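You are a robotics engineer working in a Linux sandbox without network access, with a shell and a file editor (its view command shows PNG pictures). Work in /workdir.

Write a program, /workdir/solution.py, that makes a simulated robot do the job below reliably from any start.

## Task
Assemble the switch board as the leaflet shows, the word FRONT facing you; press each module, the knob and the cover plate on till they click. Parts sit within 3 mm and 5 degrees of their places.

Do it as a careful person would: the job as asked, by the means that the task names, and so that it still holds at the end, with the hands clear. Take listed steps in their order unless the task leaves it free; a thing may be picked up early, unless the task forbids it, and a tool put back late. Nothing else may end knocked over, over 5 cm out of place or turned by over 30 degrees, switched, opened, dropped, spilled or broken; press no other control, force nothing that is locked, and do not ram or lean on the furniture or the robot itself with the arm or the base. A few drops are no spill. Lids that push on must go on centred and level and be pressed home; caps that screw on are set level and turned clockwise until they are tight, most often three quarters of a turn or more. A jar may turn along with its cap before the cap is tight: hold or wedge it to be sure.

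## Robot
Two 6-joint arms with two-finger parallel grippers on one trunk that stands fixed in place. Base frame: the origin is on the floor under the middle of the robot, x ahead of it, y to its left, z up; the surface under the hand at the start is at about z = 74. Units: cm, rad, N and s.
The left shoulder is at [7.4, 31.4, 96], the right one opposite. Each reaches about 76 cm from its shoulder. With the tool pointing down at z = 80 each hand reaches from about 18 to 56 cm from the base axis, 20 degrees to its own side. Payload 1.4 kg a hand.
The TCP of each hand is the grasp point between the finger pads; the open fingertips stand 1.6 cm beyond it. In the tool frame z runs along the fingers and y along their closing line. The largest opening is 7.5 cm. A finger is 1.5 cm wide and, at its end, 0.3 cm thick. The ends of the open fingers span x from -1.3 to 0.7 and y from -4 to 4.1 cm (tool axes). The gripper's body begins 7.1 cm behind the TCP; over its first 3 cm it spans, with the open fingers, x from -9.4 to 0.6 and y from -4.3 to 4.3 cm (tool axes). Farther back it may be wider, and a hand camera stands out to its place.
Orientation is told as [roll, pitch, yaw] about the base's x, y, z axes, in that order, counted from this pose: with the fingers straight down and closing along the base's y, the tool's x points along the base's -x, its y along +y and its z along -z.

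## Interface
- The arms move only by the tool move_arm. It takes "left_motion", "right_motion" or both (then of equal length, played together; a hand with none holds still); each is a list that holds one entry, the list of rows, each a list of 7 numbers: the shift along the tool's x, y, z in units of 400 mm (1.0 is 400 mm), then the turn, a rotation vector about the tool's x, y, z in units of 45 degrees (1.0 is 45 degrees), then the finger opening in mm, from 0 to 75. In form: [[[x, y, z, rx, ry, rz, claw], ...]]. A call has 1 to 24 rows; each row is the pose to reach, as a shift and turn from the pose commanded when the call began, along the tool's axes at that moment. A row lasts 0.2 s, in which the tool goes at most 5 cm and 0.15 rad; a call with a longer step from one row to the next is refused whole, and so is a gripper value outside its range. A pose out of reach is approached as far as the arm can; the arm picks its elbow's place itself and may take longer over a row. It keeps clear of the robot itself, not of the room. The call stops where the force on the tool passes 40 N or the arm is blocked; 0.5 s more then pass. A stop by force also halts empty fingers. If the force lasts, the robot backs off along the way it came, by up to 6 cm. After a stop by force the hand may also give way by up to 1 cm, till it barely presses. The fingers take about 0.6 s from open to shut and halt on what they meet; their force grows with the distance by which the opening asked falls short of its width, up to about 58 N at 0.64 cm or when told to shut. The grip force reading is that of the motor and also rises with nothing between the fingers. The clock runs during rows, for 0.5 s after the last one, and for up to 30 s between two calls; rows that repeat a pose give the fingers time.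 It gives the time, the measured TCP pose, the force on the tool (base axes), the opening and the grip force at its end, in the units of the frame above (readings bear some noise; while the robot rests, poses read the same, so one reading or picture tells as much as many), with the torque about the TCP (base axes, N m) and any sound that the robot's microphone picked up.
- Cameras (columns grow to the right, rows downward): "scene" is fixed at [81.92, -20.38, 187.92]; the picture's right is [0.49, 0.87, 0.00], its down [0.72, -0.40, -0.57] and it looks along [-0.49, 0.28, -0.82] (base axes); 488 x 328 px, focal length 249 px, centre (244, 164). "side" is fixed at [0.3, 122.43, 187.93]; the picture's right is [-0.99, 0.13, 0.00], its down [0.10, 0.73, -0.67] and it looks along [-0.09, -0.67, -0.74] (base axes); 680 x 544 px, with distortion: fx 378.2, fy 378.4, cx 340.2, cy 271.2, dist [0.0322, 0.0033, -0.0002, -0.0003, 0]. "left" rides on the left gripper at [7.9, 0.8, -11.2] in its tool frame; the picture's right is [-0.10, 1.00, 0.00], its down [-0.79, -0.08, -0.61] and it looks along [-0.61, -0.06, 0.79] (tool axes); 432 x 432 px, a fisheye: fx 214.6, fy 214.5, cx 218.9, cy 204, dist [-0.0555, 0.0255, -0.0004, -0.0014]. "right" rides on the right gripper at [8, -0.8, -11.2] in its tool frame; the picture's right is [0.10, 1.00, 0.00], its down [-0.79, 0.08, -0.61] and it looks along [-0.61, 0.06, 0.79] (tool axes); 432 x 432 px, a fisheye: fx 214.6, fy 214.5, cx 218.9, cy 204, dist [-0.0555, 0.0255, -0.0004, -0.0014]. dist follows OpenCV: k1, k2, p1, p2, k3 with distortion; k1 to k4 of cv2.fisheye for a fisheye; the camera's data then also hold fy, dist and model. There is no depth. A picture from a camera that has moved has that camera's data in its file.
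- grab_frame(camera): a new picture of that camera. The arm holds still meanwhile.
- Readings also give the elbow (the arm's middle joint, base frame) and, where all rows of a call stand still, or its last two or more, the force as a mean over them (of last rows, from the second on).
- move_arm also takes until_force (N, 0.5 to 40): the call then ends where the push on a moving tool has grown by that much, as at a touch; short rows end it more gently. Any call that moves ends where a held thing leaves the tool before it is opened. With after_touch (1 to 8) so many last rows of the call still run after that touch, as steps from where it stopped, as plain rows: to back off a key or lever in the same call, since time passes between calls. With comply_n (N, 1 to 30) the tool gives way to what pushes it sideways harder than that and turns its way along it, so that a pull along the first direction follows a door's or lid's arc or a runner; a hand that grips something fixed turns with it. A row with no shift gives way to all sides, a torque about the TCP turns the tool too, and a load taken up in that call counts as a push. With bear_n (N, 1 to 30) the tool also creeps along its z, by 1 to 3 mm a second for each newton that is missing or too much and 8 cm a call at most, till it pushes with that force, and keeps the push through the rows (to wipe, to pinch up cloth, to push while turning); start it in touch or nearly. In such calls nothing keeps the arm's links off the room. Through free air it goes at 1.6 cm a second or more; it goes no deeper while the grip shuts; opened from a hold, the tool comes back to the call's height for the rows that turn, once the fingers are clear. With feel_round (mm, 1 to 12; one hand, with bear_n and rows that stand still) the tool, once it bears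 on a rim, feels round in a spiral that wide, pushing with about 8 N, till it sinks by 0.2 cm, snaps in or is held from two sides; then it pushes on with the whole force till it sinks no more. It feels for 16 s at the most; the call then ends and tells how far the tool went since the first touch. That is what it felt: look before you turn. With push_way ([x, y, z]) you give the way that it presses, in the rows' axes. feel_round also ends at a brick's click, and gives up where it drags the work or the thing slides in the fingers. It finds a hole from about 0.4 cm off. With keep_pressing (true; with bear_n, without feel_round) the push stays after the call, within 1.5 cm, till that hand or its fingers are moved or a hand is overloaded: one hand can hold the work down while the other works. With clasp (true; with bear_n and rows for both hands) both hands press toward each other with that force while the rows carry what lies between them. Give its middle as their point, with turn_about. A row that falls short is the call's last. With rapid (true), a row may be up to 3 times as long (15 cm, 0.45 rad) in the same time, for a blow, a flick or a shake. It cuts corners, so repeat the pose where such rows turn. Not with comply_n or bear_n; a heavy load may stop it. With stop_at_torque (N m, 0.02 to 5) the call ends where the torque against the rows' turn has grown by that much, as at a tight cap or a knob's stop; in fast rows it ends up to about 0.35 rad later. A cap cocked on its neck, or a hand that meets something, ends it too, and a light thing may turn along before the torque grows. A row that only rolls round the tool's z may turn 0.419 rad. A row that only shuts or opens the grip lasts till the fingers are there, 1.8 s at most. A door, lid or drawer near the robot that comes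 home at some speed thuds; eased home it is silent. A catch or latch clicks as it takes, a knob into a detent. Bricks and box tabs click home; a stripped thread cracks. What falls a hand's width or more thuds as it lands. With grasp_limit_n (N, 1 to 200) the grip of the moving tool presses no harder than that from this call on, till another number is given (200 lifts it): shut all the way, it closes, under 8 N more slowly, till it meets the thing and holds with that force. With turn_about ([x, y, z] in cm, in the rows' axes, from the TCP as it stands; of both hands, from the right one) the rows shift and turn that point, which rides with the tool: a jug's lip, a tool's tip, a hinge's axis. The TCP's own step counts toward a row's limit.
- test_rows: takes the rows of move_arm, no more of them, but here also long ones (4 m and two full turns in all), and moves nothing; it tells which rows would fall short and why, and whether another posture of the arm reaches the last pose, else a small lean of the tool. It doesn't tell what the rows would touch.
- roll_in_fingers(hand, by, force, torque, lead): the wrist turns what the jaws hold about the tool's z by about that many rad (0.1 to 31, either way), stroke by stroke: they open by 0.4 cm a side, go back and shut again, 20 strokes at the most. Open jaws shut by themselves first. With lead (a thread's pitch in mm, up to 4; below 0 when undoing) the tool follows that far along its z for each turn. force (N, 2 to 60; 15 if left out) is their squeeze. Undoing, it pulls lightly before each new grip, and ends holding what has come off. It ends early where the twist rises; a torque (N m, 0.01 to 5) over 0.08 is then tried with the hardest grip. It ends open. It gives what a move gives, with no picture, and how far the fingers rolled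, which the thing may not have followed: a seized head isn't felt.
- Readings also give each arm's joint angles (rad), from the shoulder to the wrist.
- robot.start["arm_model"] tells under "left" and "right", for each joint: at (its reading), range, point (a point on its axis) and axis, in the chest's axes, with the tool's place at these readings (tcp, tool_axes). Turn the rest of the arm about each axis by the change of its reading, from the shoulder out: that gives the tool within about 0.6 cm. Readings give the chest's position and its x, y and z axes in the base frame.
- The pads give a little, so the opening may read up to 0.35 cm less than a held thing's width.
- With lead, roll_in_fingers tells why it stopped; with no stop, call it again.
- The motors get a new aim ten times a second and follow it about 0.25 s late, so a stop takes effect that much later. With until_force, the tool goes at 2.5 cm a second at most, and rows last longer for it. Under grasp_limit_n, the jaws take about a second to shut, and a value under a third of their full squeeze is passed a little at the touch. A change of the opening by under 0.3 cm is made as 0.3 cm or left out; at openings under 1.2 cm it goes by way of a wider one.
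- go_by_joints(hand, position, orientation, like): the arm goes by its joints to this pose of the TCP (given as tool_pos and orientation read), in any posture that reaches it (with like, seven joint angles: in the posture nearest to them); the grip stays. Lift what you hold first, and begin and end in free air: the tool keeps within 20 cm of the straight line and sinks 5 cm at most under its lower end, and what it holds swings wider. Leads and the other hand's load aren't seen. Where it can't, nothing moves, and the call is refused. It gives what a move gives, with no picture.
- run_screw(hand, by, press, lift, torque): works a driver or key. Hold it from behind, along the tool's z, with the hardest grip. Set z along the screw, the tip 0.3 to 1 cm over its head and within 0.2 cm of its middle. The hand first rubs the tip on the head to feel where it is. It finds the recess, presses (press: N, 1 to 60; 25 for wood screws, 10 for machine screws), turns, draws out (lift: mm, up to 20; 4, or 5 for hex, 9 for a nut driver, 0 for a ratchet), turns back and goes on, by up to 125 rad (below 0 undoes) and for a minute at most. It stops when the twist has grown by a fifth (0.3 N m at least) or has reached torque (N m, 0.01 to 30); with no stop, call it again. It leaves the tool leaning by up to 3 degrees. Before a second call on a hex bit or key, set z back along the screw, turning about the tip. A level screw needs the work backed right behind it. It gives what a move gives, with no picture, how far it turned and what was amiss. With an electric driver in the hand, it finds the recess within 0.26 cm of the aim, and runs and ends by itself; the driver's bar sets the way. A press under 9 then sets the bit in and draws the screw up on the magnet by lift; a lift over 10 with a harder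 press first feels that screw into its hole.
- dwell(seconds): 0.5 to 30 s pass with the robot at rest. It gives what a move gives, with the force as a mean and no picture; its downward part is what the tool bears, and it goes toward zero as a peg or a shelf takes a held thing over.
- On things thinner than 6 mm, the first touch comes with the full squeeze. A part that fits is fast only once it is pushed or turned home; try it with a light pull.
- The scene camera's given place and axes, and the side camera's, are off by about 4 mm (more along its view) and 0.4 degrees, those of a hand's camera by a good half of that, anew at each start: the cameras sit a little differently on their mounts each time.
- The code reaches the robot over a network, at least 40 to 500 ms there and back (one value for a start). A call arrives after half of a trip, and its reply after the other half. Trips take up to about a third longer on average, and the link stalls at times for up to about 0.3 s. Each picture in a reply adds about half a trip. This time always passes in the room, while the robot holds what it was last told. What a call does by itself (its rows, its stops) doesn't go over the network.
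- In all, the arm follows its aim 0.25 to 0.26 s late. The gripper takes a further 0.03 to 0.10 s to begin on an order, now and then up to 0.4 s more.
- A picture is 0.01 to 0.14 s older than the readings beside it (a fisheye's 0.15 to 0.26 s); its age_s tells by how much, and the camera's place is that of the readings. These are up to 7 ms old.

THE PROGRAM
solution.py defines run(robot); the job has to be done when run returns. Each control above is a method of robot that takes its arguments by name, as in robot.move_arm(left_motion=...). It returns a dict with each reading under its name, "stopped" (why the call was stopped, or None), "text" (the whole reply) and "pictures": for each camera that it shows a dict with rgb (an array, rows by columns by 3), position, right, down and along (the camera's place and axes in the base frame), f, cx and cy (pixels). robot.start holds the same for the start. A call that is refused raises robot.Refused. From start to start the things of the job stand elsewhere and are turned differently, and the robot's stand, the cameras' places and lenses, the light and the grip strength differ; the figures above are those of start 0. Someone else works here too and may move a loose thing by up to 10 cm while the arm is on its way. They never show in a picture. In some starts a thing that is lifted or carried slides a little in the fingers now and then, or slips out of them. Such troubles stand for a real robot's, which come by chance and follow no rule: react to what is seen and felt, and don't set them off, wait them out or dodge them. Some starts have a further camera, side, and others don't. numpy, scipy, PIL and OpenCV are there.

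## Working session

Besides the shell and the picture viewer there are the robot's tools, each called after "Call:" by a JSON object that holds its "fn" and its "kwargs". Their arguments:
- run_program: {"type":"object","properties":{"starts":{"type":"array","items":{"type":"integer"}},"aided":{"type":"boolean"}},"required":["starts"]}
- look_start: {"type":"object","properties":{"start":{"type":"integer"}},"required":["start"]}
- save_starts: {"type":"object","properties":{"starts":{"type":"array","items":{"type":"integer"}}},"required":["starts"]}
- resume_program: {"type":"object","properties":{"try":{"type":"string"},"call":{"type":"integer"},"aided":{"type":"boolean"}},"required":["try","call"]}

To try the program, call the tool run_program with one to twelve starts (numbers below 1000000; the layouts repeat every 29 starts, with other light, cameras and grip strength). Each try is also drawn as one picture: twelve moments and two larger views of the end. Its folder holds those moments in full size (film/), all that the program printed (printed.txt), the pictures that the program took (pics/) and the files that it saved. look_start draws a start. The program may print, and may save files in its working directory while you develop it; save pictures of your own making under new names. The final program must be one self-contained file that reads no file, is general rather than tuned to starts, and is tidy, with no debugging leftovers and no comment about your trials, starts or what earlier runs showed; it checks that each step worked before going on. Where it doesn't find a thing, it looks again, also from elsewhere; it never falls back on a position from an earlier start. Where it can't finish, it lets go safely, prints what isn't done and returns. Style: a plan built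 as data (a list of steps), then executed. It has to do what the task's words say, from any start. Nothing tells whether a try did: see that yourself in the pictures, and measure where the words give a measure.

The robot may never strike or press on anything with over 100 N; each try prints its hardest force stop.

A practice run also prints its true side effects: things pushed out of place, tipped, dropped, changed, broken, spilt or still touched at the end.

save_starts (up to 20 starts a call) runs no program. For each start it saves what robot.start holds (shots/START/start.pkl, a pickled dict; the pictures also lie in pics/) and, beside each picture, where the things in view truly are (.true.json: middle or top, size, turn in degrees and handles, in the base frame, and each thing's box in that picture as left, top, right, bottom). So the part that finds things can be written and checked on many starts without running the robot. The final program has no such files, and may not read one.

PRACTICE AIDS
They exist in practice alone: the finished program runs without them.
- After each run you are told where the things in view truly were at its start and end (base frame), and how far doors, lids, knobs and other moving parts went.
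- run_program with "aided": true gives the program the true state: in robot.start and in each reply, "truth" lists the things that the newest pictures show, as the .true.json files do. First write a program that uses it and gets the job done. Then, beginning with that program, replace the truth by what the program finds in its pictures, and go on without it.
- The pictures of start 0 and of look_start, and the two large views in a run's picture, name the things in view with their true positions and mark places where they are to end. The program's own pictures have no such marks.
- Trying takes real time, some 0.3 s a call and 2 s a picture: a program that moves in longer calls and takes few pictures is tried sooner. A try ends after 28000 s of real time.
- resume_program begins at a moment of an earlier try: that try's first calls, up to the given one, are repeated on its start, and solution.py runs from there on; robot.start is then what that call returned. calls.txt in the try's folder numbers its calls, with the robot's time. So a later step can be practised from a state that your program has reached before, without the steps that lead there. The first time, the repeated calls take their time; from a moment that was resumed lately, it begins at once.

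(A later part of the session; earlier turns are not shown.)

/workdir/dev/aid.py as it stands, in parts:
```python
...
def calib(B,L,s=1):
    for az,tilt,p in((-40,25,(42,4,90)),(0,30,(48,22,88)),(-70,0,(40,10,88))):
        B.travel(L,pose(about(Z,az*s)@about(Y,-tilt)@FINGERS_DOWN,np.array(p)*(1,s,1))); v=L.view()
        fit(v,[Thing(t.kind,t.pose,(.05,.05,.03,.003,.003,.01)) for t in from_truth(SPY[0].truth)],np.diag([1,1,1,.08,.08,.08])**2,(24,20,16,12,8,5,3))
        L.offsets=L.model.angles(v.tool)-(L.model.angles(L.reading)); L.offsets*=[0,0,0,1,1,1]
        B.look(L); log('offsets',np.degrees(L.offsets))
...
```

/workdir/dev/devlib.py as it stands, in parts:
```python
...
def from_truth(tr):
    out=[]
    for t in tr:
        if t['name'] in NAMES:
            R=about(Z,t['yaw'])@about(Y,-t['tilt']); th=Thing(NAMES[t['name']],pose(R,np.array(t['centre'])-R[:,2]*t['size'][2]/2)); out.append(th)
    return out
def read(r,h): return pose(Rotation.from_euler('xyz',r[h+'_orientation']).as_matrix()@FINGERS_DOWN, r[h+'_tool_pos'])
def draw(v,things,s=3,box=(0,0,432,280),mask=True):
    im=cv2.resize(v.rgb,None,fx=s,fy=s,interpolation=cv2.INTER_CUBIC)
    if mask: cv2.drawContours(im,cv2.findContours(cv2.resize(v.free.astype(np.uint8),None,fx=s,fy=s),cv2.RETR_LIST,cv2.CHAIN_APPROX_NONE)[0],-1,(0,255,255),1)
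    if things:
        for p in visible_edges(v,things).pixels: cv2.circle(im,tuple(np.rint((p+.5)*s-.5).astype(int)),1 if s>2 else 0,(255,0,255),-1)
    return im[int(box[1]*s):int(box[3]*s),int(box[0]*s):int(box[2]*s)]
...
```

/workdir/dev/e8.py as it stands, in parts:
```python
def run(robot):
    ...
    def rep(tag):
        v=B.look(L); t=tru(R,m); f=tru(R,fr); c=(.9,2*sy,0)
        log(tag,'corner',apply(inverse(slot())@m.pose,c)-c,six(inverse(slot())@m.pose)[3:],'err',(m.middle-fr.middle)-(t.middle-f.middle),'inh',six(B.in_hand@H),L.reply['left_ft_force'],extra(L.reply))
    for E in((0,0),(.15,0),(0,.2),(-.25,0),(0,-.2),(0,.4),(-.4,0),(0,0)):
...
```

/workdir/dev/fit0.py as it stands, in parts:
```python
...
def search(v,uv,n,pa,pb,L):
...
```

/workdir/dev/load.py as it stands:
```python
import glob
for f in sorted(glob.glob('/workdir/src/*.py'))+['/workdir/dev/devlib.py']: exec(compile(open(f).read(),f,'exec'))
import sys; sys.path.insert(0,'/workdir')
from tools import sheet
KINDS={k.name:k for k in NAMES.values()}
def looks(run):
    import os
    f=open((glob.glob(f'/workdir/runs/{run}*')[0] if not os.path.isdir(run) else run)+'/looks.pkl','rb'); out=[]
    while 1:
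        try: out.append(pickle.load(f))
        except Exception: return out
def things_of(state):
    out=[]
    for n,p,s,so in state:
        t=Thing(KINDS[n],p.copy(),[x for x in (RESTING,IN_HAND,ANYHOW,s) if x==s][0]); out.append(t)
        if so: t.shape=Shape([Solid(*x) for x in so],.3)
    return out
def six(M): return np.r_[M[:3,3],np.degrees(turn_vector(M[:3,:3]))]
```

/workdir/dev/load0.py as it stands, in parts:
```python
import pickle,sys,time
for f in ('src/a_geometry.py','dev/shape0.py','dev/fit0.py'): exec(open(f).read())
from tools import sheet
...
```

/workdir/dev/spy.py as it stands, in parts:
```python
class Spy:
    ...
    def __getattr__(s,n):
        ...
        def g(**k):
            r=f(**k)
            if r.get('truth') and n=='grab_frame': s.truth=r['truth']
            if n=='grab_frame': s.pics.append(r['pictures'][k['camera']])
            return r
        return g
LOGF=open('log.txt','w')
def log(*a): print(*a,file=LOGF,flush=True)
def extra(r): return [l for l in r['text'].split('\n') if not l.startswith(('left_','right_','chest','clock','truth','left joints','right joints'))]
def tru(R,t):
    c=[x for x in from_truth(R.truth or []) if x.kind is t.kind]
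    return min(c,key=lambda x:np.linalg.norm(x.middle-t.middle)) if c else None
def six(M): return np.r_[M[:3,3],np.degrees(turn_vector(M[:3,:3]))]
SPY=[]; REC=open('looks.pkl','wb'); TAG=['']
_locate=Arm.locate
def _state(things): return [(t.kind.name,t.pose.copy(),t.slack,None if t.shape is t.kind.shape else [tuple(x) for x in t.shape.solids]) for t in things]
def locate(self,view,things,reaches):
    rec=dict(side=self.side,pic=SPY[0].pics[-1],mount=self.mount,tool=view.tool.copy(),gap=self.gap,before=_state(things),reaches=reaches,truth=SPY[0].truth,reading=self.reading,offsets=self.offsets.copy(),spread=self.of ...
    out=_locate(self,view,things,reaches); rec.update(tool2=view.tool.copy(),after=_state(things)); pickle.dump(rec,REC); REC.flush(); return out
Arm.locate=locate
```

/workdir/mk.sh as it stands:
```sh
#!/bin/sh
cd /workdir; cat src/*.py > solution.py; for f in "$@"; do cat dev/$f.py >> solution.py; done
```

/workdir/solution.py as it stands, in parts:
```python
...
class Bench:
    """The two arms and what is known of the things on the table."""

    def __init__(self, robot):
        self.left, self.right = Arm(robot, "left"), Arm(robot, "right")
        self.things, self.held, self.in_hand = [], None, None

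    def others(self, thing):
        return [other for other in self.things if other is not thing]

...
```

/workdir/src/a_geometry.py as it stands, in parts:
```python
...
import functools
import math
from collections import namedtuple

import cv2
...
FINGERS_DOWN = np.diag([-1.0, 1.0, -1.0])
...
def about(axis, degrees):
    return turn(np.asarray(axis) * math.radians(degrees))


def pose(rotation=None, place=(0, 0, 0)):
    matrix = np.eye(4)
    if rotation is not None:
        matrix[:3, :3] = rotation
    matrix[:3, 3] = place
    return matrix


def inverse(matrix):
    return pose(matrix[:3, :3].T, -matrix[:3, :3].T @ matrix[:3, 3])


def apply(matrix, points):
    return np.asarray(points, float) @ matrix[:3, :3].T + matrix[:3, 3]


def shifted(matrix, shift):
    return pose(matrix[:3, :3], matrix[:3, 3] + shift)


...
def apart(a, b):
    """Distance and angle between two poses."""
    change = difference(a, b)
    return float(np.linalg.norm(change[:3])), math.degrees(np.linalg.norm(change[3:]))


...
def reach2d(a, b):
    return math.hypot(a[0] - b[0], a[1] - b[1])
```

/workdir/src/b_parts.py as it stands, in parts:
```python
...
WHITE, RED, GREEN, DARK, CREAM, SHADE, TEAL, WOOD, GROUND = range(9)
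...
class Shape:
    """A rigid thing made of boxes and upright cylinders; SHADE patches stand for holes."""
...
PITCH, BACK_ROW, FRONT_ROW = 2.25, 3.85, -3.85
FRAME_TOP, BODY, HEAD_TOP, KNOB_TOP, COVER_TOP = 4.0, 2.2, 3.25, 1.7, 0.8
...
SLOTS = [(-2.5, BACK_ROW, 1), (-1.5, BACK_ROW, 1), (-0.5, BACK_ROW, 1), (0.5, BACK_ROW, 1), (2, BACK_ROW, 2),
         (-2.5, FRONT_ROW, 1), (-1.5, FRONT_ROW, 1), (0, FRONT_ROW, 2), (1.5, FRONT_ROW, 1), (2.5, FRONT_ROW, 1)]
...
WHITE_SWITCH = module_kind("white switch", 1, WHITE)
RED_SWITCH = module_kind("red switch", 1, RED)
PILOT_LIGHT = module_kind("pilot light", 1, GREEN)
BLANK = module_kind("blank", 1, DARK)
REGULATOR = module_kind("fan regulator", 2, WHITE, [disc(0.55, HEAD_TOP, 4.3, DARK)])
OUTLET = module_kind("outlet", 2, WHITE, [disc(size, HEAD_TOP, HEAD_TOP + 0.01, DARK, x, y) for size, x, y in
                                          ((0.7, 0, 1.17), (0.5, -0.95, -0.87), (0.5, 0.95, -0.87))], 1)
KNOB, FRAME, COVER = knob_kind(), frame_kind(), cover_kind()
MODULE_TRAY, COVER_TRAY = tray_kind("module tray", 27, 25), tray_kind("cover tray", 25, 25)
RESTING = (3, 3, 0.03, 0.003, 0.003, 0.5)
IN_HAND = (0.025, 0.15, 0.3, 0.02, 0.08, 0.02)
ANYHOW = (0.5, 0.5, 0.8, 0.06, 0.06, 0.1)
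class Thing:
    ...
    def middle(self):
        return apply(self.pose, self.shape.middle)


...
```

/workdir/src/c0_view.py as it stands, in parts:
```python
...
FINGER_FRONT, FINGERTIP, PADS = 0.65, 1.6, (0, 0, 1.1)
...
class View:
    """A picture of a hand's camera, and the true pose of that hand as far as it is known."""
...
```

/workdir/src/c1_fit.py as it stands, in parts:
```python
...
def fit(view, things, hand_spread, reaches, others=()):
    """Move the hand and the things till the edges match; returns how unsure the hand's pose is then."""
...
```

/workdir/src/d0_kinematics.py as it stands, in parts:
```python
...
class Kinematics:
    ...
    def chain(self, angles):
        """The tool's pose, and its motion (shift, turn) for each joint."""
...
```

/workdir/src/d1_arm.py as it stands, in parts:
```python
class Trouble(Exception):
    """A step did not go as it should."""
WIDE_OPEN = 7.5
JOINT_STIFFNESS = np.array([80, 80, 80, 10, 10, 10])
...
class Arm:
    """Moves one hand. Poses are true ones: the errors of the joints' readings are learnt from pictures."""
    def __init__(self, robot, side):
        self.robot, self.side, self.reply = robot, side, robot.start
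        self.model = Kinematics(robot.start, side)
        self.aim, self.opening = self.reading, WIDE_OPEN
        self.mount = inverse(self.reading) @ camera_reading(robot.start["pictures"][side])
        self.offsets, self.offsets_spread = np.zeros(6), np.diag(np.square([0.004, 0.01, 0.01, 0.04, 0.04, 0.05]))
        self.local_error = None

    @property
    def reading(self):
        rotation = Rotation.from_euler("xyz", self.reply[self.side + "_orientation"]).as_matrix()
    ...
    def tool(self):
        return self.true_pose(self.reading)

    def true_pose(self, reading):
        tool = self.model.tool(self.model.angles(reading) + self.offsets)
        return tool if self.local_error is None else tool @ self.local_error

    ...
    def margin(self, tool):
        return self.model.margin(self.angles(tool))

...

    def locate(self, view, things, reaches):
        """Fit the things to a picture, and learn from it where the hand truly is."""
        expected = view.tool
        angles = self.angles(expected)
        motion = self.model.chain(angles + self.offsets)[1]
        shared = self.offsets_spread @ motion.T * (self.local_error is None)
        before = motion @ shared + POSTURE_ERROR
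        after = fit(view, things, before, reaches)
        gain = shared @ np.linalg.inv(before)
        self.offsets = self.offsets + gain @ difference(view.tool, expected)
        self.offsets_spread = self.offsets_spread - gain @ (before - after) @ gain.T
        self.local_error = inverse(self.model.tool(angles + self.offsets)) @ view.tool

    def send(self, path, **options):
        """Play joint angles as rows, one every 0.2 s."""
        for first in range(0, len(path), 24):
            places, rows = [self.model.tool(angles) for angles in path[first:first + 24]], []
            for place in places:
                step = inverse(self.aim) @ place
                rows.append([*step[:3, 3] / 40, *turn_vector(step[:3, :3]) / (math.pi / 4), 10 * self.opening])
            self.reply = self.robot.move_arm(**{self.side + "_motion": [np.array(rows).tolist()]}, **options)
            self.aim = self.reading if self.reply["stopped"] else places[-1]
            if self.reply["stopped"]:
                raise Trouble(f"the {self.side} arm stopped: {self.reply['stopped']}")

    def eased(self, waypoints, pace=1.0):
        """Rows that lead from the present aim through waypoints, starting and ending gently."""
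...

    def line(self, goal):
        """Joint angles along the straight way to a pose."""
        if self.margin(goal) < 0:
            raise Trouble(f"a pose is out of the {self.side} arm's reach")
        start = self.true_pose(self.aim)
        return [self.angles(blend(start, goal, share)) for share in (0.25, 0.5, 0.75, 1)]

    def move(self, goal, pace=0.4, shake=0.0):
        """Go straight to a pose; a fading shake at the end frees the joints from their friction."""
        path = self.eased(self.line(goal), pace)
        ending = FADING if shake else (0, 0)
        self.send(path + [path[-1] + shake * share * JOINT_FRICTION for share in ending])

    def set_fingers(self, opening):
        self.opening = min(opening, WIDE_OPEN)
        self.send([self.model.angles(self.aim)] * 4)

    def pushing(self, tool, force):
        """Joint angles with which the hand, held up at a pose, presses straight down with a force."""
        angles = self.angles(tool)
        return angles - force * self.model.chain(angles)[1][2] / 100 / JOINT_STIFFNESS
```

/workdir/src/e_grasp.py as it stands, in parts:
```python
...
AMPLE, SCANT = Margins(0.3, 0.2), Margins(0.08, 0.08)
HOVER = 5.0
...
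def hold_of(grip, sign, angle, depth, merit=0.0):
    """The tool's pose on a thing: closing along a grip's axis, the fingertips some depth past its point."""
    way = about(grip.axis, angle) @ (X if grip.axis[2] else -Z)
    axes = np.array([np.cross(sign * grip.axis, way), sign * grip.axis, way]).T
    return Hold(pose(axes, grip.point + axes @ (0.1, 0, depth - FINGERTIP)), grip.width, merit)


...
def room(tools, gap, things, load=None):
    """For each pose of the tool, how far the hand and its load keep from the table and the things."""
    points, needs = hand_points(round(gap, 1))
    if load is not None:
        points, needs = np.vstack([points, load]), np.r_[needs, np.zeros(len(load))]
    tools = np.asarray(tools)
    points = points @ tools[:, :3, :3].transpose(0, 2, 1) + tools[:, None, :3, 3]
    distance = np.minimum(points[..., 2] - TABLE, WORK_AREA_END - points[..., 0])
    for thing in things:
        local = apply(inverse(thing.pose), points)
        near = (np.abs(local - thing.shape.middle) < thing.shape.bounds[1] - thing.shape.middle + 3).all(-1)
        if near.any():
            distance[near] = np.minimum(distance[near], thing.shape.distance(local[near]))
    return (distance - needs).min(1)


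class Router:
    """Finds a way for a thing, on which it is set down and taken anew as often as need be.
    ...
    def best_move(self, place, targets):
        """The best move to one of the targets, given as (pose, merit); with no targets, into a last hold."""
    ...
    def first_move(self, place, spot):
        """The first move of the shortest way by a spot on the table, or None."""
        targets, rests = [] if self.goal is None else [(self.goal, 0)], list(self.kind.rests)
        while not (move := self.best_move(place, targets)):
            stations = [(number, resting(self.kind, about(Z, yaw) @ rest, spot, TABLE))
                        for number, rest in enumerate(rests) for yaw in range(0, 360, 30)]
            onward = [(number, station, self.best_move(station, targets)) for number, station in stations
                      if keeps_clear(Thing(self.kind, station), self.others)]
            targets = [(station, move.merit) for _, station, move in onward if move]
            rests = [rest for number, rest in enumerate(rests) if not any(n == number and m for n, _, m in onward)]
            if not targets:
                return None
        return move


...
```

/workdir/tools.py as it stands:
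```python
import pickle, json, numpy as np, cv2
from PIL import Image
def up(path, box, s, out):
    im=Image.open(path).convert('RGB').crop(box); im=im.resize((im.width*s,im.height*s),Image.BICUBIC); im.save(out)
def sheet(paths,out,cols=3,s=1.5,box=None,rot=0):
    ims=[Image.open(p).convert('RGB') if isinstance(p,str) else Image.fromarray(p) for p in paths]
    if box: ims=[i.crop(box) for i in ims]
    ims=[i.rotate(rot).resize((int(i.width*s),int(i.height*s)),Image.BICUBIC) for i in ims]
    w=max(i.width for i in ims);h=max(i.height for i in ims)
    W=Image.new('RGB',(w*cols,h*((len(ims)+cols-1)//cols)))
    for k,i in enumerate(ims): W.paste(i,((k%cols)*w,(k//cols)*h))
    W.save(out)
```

```bash
cd /workdir && python3 - <<'EOF'
p='src/d1_arm.py'; s=open(p).read()
s=s.replace('''        self.local_error = None

    @property
    def reading''','''        self.local_error, self.clicks = None, 0

    @property
    def reading''')
s=s.replace('''    def locate(self, view, things, reaches):''','''    def locate(self, view, things, reaches, others=()):''')
s=s.replace("after = fit(view, things, before, reaches)","after = fit(view, things, before, reaches, others)")
s=s.replace('''            if self.reply["stopped"]:
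                raise''','''            self.clicks += bool(re.search("heard:.*(snap|click)", self.reply["text"]))
            if self.reply["stopped"]:
                raise''')
s=s.replace('''    def move(self, goal, pace=0.4, shake=0.0):
        """Go straight to a pose; a fading shake at the end frees the joints from their friction."""
        path = self.eased(self.line(goal), pace)
''','''    def move(self, *goals, pace=0.4, shake=0.0):
        """Go straight from pose to pose; a fading shake at the end frees the joints from their friction."""
        starts = (self.true_pose(self.aim), *goals)
        path = self.eased([angles for start, goal in zip(starts, goals) for angles in self.line(start, goal)], pace)
''')
s=s.replace('''    def line(self, goal):''','''    def line(self, start, goal):''')
s=s.replace('''        start = self.true_pose(self.aim)
        return [self.angles(blend''','''        return [self.angles(blend''')
s=s[:s.index("    def pushing(")]+'''    def rise(self, height):
        """Go straight up, as far as the arm reaches."""
        goals = [shifted(self.tool, share * height * Z) for share in (1, 0.8, 0.6, 0.4, 0.2)]
        self.move(next((goal for goal in goals if self.margin(goal) > 0), goals[-1]))

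    def ease_off(self):
        """Stay where the hand is, and press no more."""
        self.send(self.eased([self.model.angles(self.reading)], 0.5))

    def press(self, tool, forces):
        """Press straight down over a pose, harder and harder; tells whether something clicked."""
        clicks = self.clicks
        for force in forces:
            angles = self.angles(shifted(tool, (self.tool[2, 3] - tool[2, 3]) * Z))
            angles -= force * self.model.chain(angles)[1][2] / 100 / JOINT_STIFFNESS
            self.send(self.eased([angles], 0.3) + [angles])
            if self.clicks > clicks:
                break
        self.move(shifted(tool, (self.tool[2, 3] - tool[2, 3]) * Z))
        return self.clicks > clicks
'''
open(p,'w').write(s)
p='src/a_geometry.py'; s=open(p).read()
s=s.replace("import math\n","import math\nimport re\n"); open(p,'w').write(s)
p='dev/spy.py'; s=open(p).read()
s=s.replace("def locate(self,view,things,reaches):","def locate(self,view,things,reaches,others=()):").replace("_locate(self,view,things,reaches)","_locate(self,view,things,reaches,others)").replace("reaches=reaches,","reaches=reaches,others=_state(others),")
s=s.replace("            return r\n","""            if n=='move_arm' and (extra(r) or r['stopped'] or VERBOSE): log('   %.0f'%r['clock'],r['stopped'],extra(r),r[('left' if 'left_motion' in k else 'right')+'_ft_force'])
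            return r
""").replace("SPY=[];","SPY=[]; VERBOSE=[];")
open(p,'w').write(s)
EOF
cat > src/f_bench.py <<'EOF'

# ---------------------------------------------------------------- handling things

WIDE_FIT, CLOSE_FIT = (14, 10, 6, 4, 3, 2.5), (6, 4, 3, 2.5)


def last_holds(kind, depth):
    """The holds from straight above in which a thing can be fitted."""
    hold = hold_of(kind.grips[0], 1, 0, depth)
    return [hold._replace(tool=pose(about(Z, 360 * n / kind.symmetry)) @ hold.tool) for n in range(kind.symmetry)]


class Bench:
    """The two arms and what is known of the things on the table."""

    def __init__(self, robot):
        self.left, self.right = Arm(robot, "left"), Arm(robot, "right")
        self.things, self.held, self.in_hand, self.busy = [], None, None, None

    def others(self, thing):
        return [other for other in self.things if other is not thing]

    def known(self, kind):
        return [thing for thing in self.things if thing.kind is kind]

    def look(self, arm, trust_grip=False):
        view = arm.view()
        if self.held:
            self.held.pose = view.tool @ self.in_hand
        trusted = [self.held] if trust_grip else []
        arm.locate(view, [thing for thing in self.things if thing not in trusted],
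                   WIDE_FIT if arm.local_error is None else CLOSE_FIT, trusted)
        if trust_grip:
            self.held.pose = view.tool @ self.in_hand
        elif self.held:
            self.in_hand = inverse(view.tool) @ self.held.pose
        return view

    def travel(self, arm, tool):
        if self.busy is not arm:
            self.park(self.right if arm is self.left else self.left)
            self.busy = arm
        load = apply(self.in_hand, self.held.shape.points[::7]) if self.held else None
        travel(arm, tool, self.others(self.held), load)

    def park(self, arm):
        side = 1 if arm is self.left else -1
        travel(arm, pose(about(Z, 20 * side) @ FINGERS_DOWN, (28, 44 * side, 96)), self.things)

    def spots(self, kind):
        """Places on the table where a thing may be set down to be taken anew."""
        x = self.known(MODULE_TRAY)[0].middle[0] - 21.5
        return [(x, -28), (x, -34)] if kind is COVER else [(x - 1, y) for y in (30, 37, 23, 44)]

    def plan(self, things, arms, **ending):
        """The thing that is easiest to take, and its first move."""
        for margins in (AMPLE, SCANT):
            routers = [(thing, Router(thing.kind, self.others(thing), arms, margins, **ending)) for thing in things]
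            for spot in (None, *self.spots(things[0].kind)):
                moves = [(thing, router.first_move(thing.pose, spot)) for thing, router in routers]
                if any(move for _, move in moves):
                    return max((entry for entry in moves if entry[1]), key=lambda entry: entry[1].merit)
        raise Trouble(f"no way to take the {things[0].kind.name}")

    def take(self, kind, arms, **ending):
        """Move a thing on, grasp by grasp, till it rests at the goal or is held in one of the last holds."""
        for _ in range(8):
            thing, move = self.plan(self.find(kind), arms, **ending)
            if self.pick(thing, move):
                if move.target is None:
                    return thing
                self.put(move.arm, move.target, move.opening)
                if move.target is ending.get("goal"):
                    return thing
        raise Trouble(f"could not get hold of the {kind.name}")

    def pick(self, thing, move):
        """Grasp a thing and lift it; tells whether that worked."""
        arm, planned = move.arm, thing.pose
        arm.opening = min(move.opening, WIDE_OPEN)
        self.travel(arm, shifted(planned @ move.hold.tool, HOVER * Z))
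        self.look(arm)
        if thing not in self.things or np.greater(apart(thing.pose, planned), (1.0, 12)).any():
            return False
        arm.move(shifted(thing.pose @ move.hold.tool, 2 * Z), thing.pose @ move.hold.tool, shake=0.8)
        self.look(arm)
        if apart(arm.tool, thing.pose @ move.hold.tool)[0] > 0.2:
            arm.move(thing.pose @ move.hold.tool, shake=0.8)
            self.look(arm)
        self.in_hand = inverse(arm.tool) @ thing.pose
        arm.set_fingers(0)
        if abs(arm.gap + 0.08 - move.hold.width) > 0.25:
            arm.set_fingers(move.opening)
            arm.rise(HOVER)
            return False
        self.held, thing.slack = thing, IN_HAND
        arm.rise(HOVER)
        self.look(arm)
        return True

    def release(self, arm, opening):
        self.held.pose = arm.tool @ self.in_hand
        arm.ease_off()
        arm.set_fingers(opening)
        self.held.slack, self.held = ANYHOW, None

    def put(self, arm, place, opening):
        thing = self.held
        self.travel(arm, shifted(place, 3.5 * Z) @ inverse(self.in_hand))
        self.look(arm)
        arm.move(shifted(place, -0.35 * Z) @ inverse(self.in_hand), pace=0.3)
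        self.release(arm, opening)
        thing.slack, thing.pose = RESTING, shifted(place, (thing.pose - place)[:3, 3] * (1, 1, 0))
        arm.rise(HOVER)
        self.look(arm)
EOF
python3 - <<'EOF'
p='/workdir/src/e_grasp.py'; s=open(p).read()
s=s.replace('''        while not (move := self.best_move(place, targets)):
''','''        while not (move := self.best_move(place, targets)) and spot:
''')
s=s.replace("np.r_[needs, np.zeros(len(load))]","np.r_[needs, np.full(len(load), 0.7)]")
open(p,'w').write(s)
EOF
cat > dev/e9.py <<'EOF'
def on_board(board,x,y,z): return board.pose@pose(None,(x,y,FRAME_TOP+z))
def fetch(B,kind,arm,arms,depth):
    holds=last_holds(kind,depth); t=B.take(kind,arms,last_holds=holds)
    nearest=min(holds,key=lambda h:apart(h.tool,inverse(B.in_hand))[1])
    B.in_hand=B.in_hand@nearest.tool@inverse(holds[0].tool); return t
def rep(B,arm,tag,t,place):
    R=SPY[0]; fr=B.known(FRAME)[0]; a=tru(R,t); f=tru(R,fr)
    log(tag,t.kind.name,six(inverse(place)@t.pose),'err',(t.middle-fr.middle)-(a.middle-f.middle) if a and f else None,'true h',a.pose[2,3]-78 if a else None,arm.reply[arm.side+'_ft_force'])
def add(B,board,t,x,y,z):
    B.things.remove(t); o=np.array([x,y,FRAME_TOP+z])
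    board.shape=Shape([s for s in board.shape.solids if not(s.paint==SHADE and s.low[0]<x<s.high[0] and s.low[1]<y<s.high[1])]+[s._replace(low=tuple(o+s.low),high=tuple(o+s.high)) for s in t.kind.shape.solids if s.high[2]+z>0.1],.35)
def module(B,kind,col,row):
    L=B.left; m=fetch(B,kind,L,[L,B.right],.8); fr=B.known(FRAME)[0]; slot=lambda z=0:on_board(fr,col*PITCH,row,z)
    sy=-np.sign(row); c=np.array(kind.shape.solids[0].high)*(1,sy,0)
    def at(s,x,y,z):
        r=about(Y,(12 if c[0]<1 else 7)*s)@about(X,-sy*6*s)
        return slot()@pose(r,c+(.075+x,sy*(.06+y),z)-r@c)@inverse(B.in_hand)
    B.travel(L,at(1,-.2,-.3,2.2)); B.look(L); rep(B,L,'over',m,slot())
    for k in range(5):
        L.move(at(1,-.2,-.3,.6),shake=.8); B.look(L,True); rep(B,L,'aim',m,slot())
        L.move(at(1,-.2,-.3,.3),at(1,-.2,-.3,-.4),at(1,.3,.3,-.6),at(0,.3,.3,-.9),at(0,-.075,-.06,-1.3),pace=.12,shake=.5); B.look(L,True); rep(B,L,'in',m,slot())
        if (inverse(slot())@m.pose)[2,3]<-.35: break
        L.rise(2); B.look(L)
    B.release(L,5.7); L.rise(2.6); L.set_fingers(1.6); top=slot(HEAD_TOP-BODY+FINGERTIP)@pose(FINGERS_DOWN)
    L.move(shifted(top,1.2*Z),shake=.5); VERBOSE.append(1); ok=L.press(top,(10,17,22,26,30,33)); VERBOSE.clear(); log('click',ok,six(inverse(top)@L.tool))
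    L.rise(4); m.pose=slot(-BODY); B.look(L); rep(B,L,'done',m,slot(-BODY)); add(B,fr,m,col*PITCH,row,-BODY)
def knob(B):
    L=B.left; m=fetch(B,KNOB,L,[L,B.right],.3); fr=B.known(FRAME)[0]; slot=lambda z=0,E=(0,0):on_board(fr,2*PITCH+E[0],BACK_ROW+E[1],4.3-BODY+z)
    B.travel(L,slot(2)@inverse(B.in_hand)); B.look(L); rep(B,L,'over',m,slot())
    for E in((0,0),(.15,0),(0,.15),(-.25,0),(0,-.25),(0,0)):
        for i in range(2): L.move(slot(.4,E)@inverse(B.in_hand),shake=.8); B.look(L,True)
        rep(B,L,f'aim {E}',m,slot())
        L.move(slot(-.8,E)@inverse(B.in_hand),pace=.1,shake=.6); B.look(L,True); rep(B,L,'in',m,slot())
        if E!=(0,0) or not TAG[0]: L.rise(1.5); TAG[0]='k'
    B.release(L,4.2); L.rise(2.6); L.set_fingers(1.); top=slot(-1.05+KNOB_TOP+FINGERTIP)@pose(FINGERS_DOWN)
    L.move(shifted(top,1.2*Z),shake=.5); VERBOSE.append(1); ok=L.press(top,(10,17,22,26,30,33)); VERBOSE.clear(); log('click',ok,six(inverse(top)@L.tool))
    L.rise(4); m.pose=slot(-1.05); B.look(L); rep(B,L,'done',m,slot(-1.05)); add(B,fr,m,2*PITCH,BACK_ROW,HEAD_TOP-BODY)
def cover(B):
    A=B.right; calib(B,A,-1); m=fetch(B,COVER,A,[A],.1); fr=B.known(FRAME)[0]; slot=lambda z=0:on_board(fr,0,0,z)@pose(about(Z,180))
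    B.travel(A,slot(4.5)@inverse(B.in_hand)); B.look(A); rep(B,A,'over',m,slot())
    for z in (3.2,1.8,1.8): A.move(slot(z)@inverse(B.in_hand),shake=.8); B.look(A); rep(B,A,'aim',m,slot())
    A.move(slot(.3)@inverse(B.in_hand),pace=.1,shake=.6); B.look(A); rep(B,A,'in',m,slot())
    B.release(A,3.4); A.rise(2); B.look(A); rep(B,A,'free',m,slot()); A.set_fingers(1.); top=slot(COVER_TOP+FINGERTIP)@pose(FINGERS_DOWN)
    A.move(shifted(top,1.2*Z),shake=.5); VERBOSE.append(1); ok=A.press(top,(10,17,22,26,30,33)); VERBOSE.clear(); log('click',ok,six(inverse(top)@A.tool))
    A.rise(4); B.look(A); rep(B,A,'done',m,slot())
def run(robot):
    R=Spy(robot); B=Bench(R); L=B.left; B.things=from_truth(robot.start['truth'])
    _look=B.look
    def look(arm,*a):
        arm.view(); fr=B.known(FRAME)[0]; T=[t for t in from_truth(R.truth or []) if t.kind is FRAME or t.middle[2]<77.2 or reach2d(t.middle,fr.middle)>11]
        for t in T:
            c=B.known(t.kind)
            if B.held and B.held.kind is t.kind and t.middle[2]>77: continue
            if all(np.linalg.norm(x.middle-t.middle)>1.8 for x in c):
                c=[x for x in c if x is not B.held and all(np.linalg.norm(x.middle-y.middle)>1.8 for y in T if y.kind is x.kind)]
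                if c: x=min(c,key=lambda x:np.linalg.norm(x.middle-t.middle)); log('sync',x.kind.name,x.middle,t.middle); x.pose=t.pose
                elif not B.known(t.kind): B.things.append(t)
        return _look(arm,*a)
    B.look=look; B.find=B.known
    _pick=B.pick
    def pick(t,mv):
        ok=_pick(t,mv); log('pick %.0f'%mv.arm.reply['clock'],t.kind.name,mv.arm.side,ok,mv.arm.gap,'inh',six(B.in_hand@mv.hold.tool) if ok else '', 'last' if mv.target is None else mv.target[:2,3]); return ok
    B.pick=pick
    calib(B,L)
    B.take(FRAME,[L],goal=pose(about(Z,-90),(31.2,3,74)))
    W=WHITE_SWITCH
    for (col,row,_),k in zip(SLOTS,(W,W,BLANK,W,REGULATOR,PILOT_LIGHT,RED_SWITCH,OUTLET,W,BLANK)): module(B,k,col,row)
    knob(B); cover(B); B.park(B.right)
EOF
./mk.sh devlib spy aid e9
```

```text
(no output)
```

Call:
{"fn": "run_program", "kwargs": {"starts": [30], "aided": true}}

```text
start 30: the program crashed; ended at 613 s after 413 calls; force stops 0; side effects: none; picture: runs/013_start30/film.png
truly, at the start (base frame, cm): switch board frame middle [46.1, -3.1, 76.0], turned 177.0 degrees; white switch module middle [52.8, 24.8, 76.1], turned -90.0 degrees; white switch module middle [44.6, 30.8, 76.1], turned -90.0 degrees; black blank module middle [41.7, 39.0, 75.0], turned 104.0 degrees; white switch module middle [50.7, 11.3, 75.5], turned 79.0 degrees; fan regulator module middle [61.0, 29.8, 76.5], turned -90.0 degrees; green pilot light module middle [44.6, 12.8, 76.0], turned -90.0 degrees; red switch module middle [52.8, 18.8, 76.1], turned -90.0 degrees; three-pin outlet module middle [61.0, 21.3, 76.0], turned -90.0 degrees; white switch module middle [47.9, 17.8, 75.5], turned 13.0 degrees; black blank module middle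 [43.3, 23.3, 75.4], turned -98.0 degrees; round fan knob middle [62.8, 13.4, 75.2], turned -36.0 degrees; brown cover plate middle [52.5, -29.3, 76.6], turned -87.0 degrees; module tray middle [52.8, 21.8, 74.7], turned -90.0 degrees; cover tray middle [52.5, -29.3, 75.1], turned -87.0 degrees
truly, at the end (base frame, cm): switch board frame middle [30.8, 2.5, 76.0], turned -90.0 degrees; white switch module middle [34.6, 5.9, 77.5], turned 90.0 degrees; white switch module middle [34.7, 8.1, 77.5], turned -91.0 degrees; black blank module middle [41.7, 39.0, 75.0], turned 104.0 degrees; white switch module middle [51.0, 10.6, 75.5], turned 80.0 degrees; fan regulator module middle [34.7, -2.0, 78.0], turned 90.0 degrees; green pilot light module middle [42.7, 9.1, 76.6], turned -64.0 degrees; red switch module middle [52.8, 18.1, 76.1], turned -89.0 degrees; three-pin outlet module middle [61.0, 20.7, 76.0], turned -88.0 degrees; white switch module middle [34.6, 1.4, 77.6], turned 90.0 degrees; black blank module middle [34.6, 3.6, 77.5], turned 89.0 degrees; round fan knob middle [63.0, 12.9, 75.2], turned -34.0 degrees; brown cover plate middle [52.5, -29.3, 76.6], turned -87.0 degrees; module tray middle [52.7, 21.0, 74.7], turned -88.0 degrees; cover tray middle [52.5, -29.3, 75.1], turned -87.0 degrees; switch board leaflet middle [79.5, 0.0, 87.3], turned -97.0 degrees
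Traceback (most recent call last):
  File "solution.py", line 1028, in run
    for (col,row,_),k in zip(SLOTS,(W,W,BLANK,W,REGULATOR,PILOT_LIGHT,RED_SWITCH,OUTLET,W,BLANK)): module(B,k,col,row)
                                                                                                   ~~~~~~^^^^^^^^^^^^^
  File "solution.py", line 974, in module
    L=B.left; m=fetch(B,kind,L,[L,B.right],.8); fr=B.known(FRAME)[0]; slot=lambda z=0:on_board(fr,col*PITCH,row,z)
                ~~~~~^^^^^^^^^^^^^^^^^^^^^^^^^
  File "solution.py", line 964, in fetch
    holds=last_holds(kind,depth); t=B.take(kind,arms,last_holds=holds)
                                    ~~~~~~^^^^^^^^^^^^^^^^^^^^^^^^^^^^
  File "solution.py", line 847, in take
    raise Trouble(f"could not get hold of the {kind.name}")
<run_path>.Trouble: could not get hold of the pilot light
```

```bash
cd /workdir && cut -c1-200 runs/013_start30/log.txt | sed 's/  */ /g' | grep -v "None \[\]" | tail -120
```

```text
offsets [ 0.01 -0.12 -0.11 0.95 2.19 -0.06]
offsets [ 0.01 -0.13 -0.11 1.02 1.92 0.33]
offsets [-0.01 -0.06 -0.03 1.15 2.02 0.36]
pick 28 frame left True 1.89 inh [-0.02 -0.15 -0.06 0.39 -0.2 0.3 ] [31.2 3. ]
pick 61 white switch left True 4.41 inh [-0.1 0.08 0.14 -0.44 -1.19 0.13] last
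over white switch [ 0.23 0.14 2.39 5.94 11.38 -0.65] err [ 0.02 0.02 -0.22] true h 2.6019824790170105 [-1.6, 1.7, -0.3]
aim white switch [-0.02 0.07 0.84 5.86 12.12 -0.74] err [ 0.03 -0.04 -0.27] true h 1.1019824790170105 [-1.1, -0.5, -1.1]
in white switch [ 0.18 0.02 -0.88 0.21 0.21 -0.43] err [ 0.02 -0.11 -0.16] true h -0.7497334665236792 [0.8, -1.3, 1.2]
 93 None ['heard: snap'] [-0.8, 0.2, 23.5]
click True [-0.01 -0.1 -0.55 -0.1 -0.03 0.02]
done white switch [ 0.1 -0.04 -0.1 0.47 -0.4 -0.14] err [-0.14 -0.14 -0.07] true h -2.25 [-0.4, -0.3, -1.3]
pick 120 white switch left True 4.41 inh [ 0.03 -0.13 -0.18 0.49 -0.97 0.26] last
over white switch [-0.24 0.2 2.32 6.07 12.58 0.31] err [ 0. -0.06 -0.52] true h 2.3096298039941274 [0.2, 1.1, -1.0]
aim white switch [-0.08 0.1 0.93 5.88 12.24 -0.88] err [-0.02 -0.1 -0.5 ] true h 0.9096298039941217 [-0.4, -0.6, 0.5]
in white switch [ 0.08 -0.02 -0.71 -0.05 -0.13 -0.57] err [ 0.01 -0.05 -0.51] true h -0.7497334665236792 [-0.9, -1.1, 2.1]
 158 None ['heard: snap'] [0.3, -0.9, 22.4]
click True [-0.04 0.15 -0.57 -0.72 -0.02 0.29]
done white switch [ 0.01 -0.04 -0.01 0.22 0.41 0.23] err [-0.02 -0.02 -0.5 ] true h -2.25 [-0.2, -0.2, -1.1]
pick 177 blank left True 3.22 inh [-0.04 -0.14 0.07 -0.5 -0.25 -0.73] [29.96 28.38]
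pick 202 blank left True 4.41 inh [ 0.06 -0.04 0.12 0.42 -0.37 -0.26] [31.14 30. ]
sync module tray [54.48 22.68 74.63] [52.8 21.8 74.7]
pick 233 blank left True 4.39 inh [-0.01 -0.11 -0.02 0.13 -1.13 -0.22] last
over blank [ 0.23 0.14 2.39 6.22 12.11 0.02] err [ 0.04 -0.2 -0.85] true h 2.6990120516446012 [-1.5, 2.6, 0.6]
aim blank [ 0.12 0.09 0.93 5.84 11.97 -1.05] err [ 0.09 -0.18 -0.91] true h 1.2922893931043689 [0.6, -0.4, 0.0]
in blank [ 0.35 -0.26 -0.3 -0.14 -0.7 0.01] err [-0.01 -0.25 -0.79] true h -0.04974869700805584 [0.6, -2.2, 4.9]
aim blank [-0.04 0.04 0.66 6. 12.04 -0.72] err [ 0.03 -0.13 -0.87] true h 0.9922893931043575 [-0.7, 1.2, -1.0]
in blank [ 0.25 0.01 -0.97 0.13 -0.71 -0.05] err [-0.05 -0.24 -0.86] true h -0.6497486970080502 [1.2, -2.1, 0.9]
 286 None ['heard: snap'] [1.1, -0.2, 19.1]
click True [-0.18 0.15 -0.4 -0.58 -0.19 0.27]
done blank [ 0.02 0.01 -0.08 0.68 -0.78 0.14] err [ 0.04 -0.03 -0.67] true h -2.1500000000000057 [0.9, -1.1, 0.7]
sync cover [ 52.14 -27.01 76.6 ] [ 52.5 -29.3 76.6]
pick 309 white switch left True 4.43 inh [-0.06 -0.14 0.01 -0.08 -0.59 0.08] [30.36 31.62]
pick 341 white switch left True 4.41 inh [-0.09 -0.12 0.17 -0.07 0.86 -0.02] [30.82 30. ]
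pick 371 white switch left True 4.41 inh [-0.04 -0.2 0.02 0.17 -1.85 0.2 ] last
over white switch [ 0.48 0.91 2.46 6.27 12.13 -0.46] err [ 0.03 -0.12 -0.58] true h 2.5096298039941303 [-1.5, 2.1, 0.2]
aim white switch [-0.14 -0.02 0.88 5.82 12.08 -0.81] err [ 0. -0.09 -0.56] true h 0.9096298039941217 [-0.6, 1.6, -0.5]
in white switch [ 0.12 -0.04 -0.75 0.39 -0.14 -0.25] err [-0.07 -0.08 -0.53] true h -0.7497334665236792 [-0.7, -0.7, 2.2]
 409 None ['heard: snap'] [-1.6, 1.0, 22.3]
click True [ 0.05 0.04 -0.57 -0.38 0.03 0.23]
done white switch [-0.06 0. 0.12 0.32 0.14 0.04] err [-0.04 0.06 -0.46] true h -2.1500000000000057 [2.1, -2.2, 0.2]
pick 431 fan regulator left True 4.36 inh [ 0. -0.13 0.17 0.36 -1.1 0.07] [30.44 30. ]
sync pilot light [46.88 11.62 75.99] [44.81 12.78 76.6 ]
pick 463 fan regulator left True 4.42 inh [-0.05 -0.16 -0. 0.13 -0.5 -0.16] last
over fan regulator [0.3 0.69 2.38 5.97 6.05 0.18] err [-0.02 -0.05 -0.48] true h 2.3826633310237497 [-2.8, 4.9, -1.4]
aim fan regulator [-0.01 0.01 0.85 5.92 7.16 -0.53] err [-0. 0.01 -0.52] true h 0.8826633310237497 [0.4, 0.6, 0.0]
in fan regulator [ 0.05 0.03 -1.34 0.1 -0.32 0.14] err [ 0.1 -0.01 -0.48] true h -1.349672544586241 [-1.5, 2.4, -0.3]
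 497 None ['heard: snap'] [-2.4, 1.9, 21.2]
click True [ 0.11 -0.22 -0.33 -0.05 0.29 -0.05]
done fan regulator [ 0.11 -0.03 -0.17 -0.24 -0.12 -0.61] err [-0.07 -0.1 -0.72] true h -2.1500000000000057 [0.9, -1.1, -1.2]
sync cover [ 50.86 -27.87 76.59] [ 52.5 -29.3 76.6]
pick 521 pilot light left False 6.7 inh [30.44 30. ]
sync pilot light [44.36 12.74 76.6 ] [43.42 11.18 76.6 ]
pick 522 pilot light left False 5.69 inh [30.48 30. ]
pick 538 pilot light left False 5.68 inh [30.33 30. ]
pick 556 pilot light left False 6.67 inh [30.1 31.62]
pick 568 pilot light left False 6.67 inh [30.06 31.62]
pick 583 pilot light left False 5.68 inh [30.05 31.62]
pick 597 pilot light left False 5.66 inh [30.33 31.62]
pick 613 pilot light left False 5.55 inh [30.21 28.38]
```

```bash
cd /workdir && cat > dev/moved.py <<'EOF'
exec(open('dev/load.py').read())
Ls=looks(sys.argv[1]); last={}
for i,l in enumerate(Ls):
    for t in l['truth'] or []:
        if t['name'] in('white switch module','black blank module','switch board leaflet'): continue
        k=t['name']; v=np.r_[t['centre'],t['yaw']/10,t['tilt']/10]
        if k in last and np.abs(last[k][0]-v).max()>float(sys.argv[2]) and 'frame' not in k: print(i,'%.0f'%l['clock'],k,'since',last[k][1],last[k][0],'->',v,'tool',l['tool2'][:3,3])
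        last[k]=(v,i)
EOF
python3 dev/moved.py 013 .25 | head -30
```

```text
Traceback (most recent call last):
  File "/workdir/dev/moved.py", line 6, in <module>
    k=t['name']; v=np.r_[t['centre'],t['yaw']/10,t['tilt']/10]
                                     ~^^^^^^^
KeyError: 'yaw'
```

```bash
cd /workdir && sed -i "s/if t\['name'\] in('white switch module','black blank module','switch board leaflet'): continue/if t['name'] in('white switch module','black blank module') or t['name'] not in NAMES: continue/" dev/moved.py && python3 dev/moved.py 013 .25 | head -30
```

```text
46 302 green pilot light module since 45 [44.6 12.8 76.  -9.   0. ] -> [44.8 12.8 76.6 -5.8  8.3] tool [46.46 18.03 76.42]
66 431 fan regulator module since 65 [61.  29.8 76.5 -9.   0. ] -> [60.6 29.7 80.6 -9.   0.1] tool [60.06 30.3  82.32]
67 437 fan regulator module since 66 [60.6 29.7 80.6 -9.   0.1] -> [ 30.6  29.8  79.8 -15.1   0.2] tool [30.17 30.55 81.48]
68 445 fan regulator module since 67 [ 30.6  29.8  79.8 -15.1   0.2] -> [ 30.6  30.   76.1 -15.1   0. ] tool [29.9  30.75 82.68]
72 463 fan regulator module since 71 [ 30.6  30.   76.1 -15.1   0. ] -> [ 30.4  29.9  80.9 -15.1   0. ] tool [29.9  30.33 82.58]
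73 470 fan regulator module since 72 [ 30.4  29.9  80.9 -15.1   0. ] -> [35.3 -2.4 82.5  9.1  1. ] tool [35.03 -2.19 83.91]
74 474 fan regulator module since 73 [35.3 -2.4 82.5  9.1  1. ] -> [34.6 -2.2 81.   9.   1. ] tool [34.39 -1.9  82.38]
75 482 fan regulator module since 74 [34.6 -2.2 81.   9.   1. ] -> [34.7 -2.  78.8  9.   0.1] tool [34.65 -1.67 80.19]
76 501 fan regulator module since 75 [34.7 -2.  78.8  9.   0.1] -> [34.7 -2.  78.   9.   0. ] tool [34.08 -1.45 84.56]
80 522 green pilot light module since 79 [44.8 12.8 76.6 -5.8  8.3] -> [43.4 11.2 76.6 -5.1  8.3] tool [42.91 14.48 82.28]
84 543 green pilot light module since 83 [43.4 11.2 76.6 -5.1  8.3] -> [42.9 10.5 76.6 -5.   8.3] tool [42.68 11.19 82.9 ]
87 558 green pilot light module since 86 [42.9 10.5 76.6 -5.   8.3] -> [42.4 10.2 76.6 -5.1  8.3] tool [42.41 10.92 82.63]
92 584 green pilot light module since 91 [42.4 10.1 76.6 -5.3  8.3] -> [42.1 10.1 76.6 -5.5  8.3] tool [41.9  10.88 82.37]
95 603 green pilot light module since 94 [42.1 10.1 76.6 -5.5  8.3] -> [42.1 10.  76.6 -5.9  8.3] tool [42.28  9.32 82.44]
```

```bash
cd /workdir && cat > dev/show.py <<'EOF'
exec(open('dev/load.py').read())
Ls=looks(sys.argv[1]); ims=[]
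for i in map(int,sys.argv[2].split(',')):
    l=Ls[i]; v=View(l['pic'],l['mount'],l['tool2'],l['gap']); im=draw(v,things_of(l['after']),2.5,(60,0,372,260),False).copy()
    cv2.putText(im,f"{i} t={l['clock']:.0f}",(5,20),0,.7,(255,255,0),2); ims.append(im)
sheet(ims,'v/a.png',2,1)
EOF
python3 dev/show.py 013 45,46,47,80
```

```text
(no output)
```

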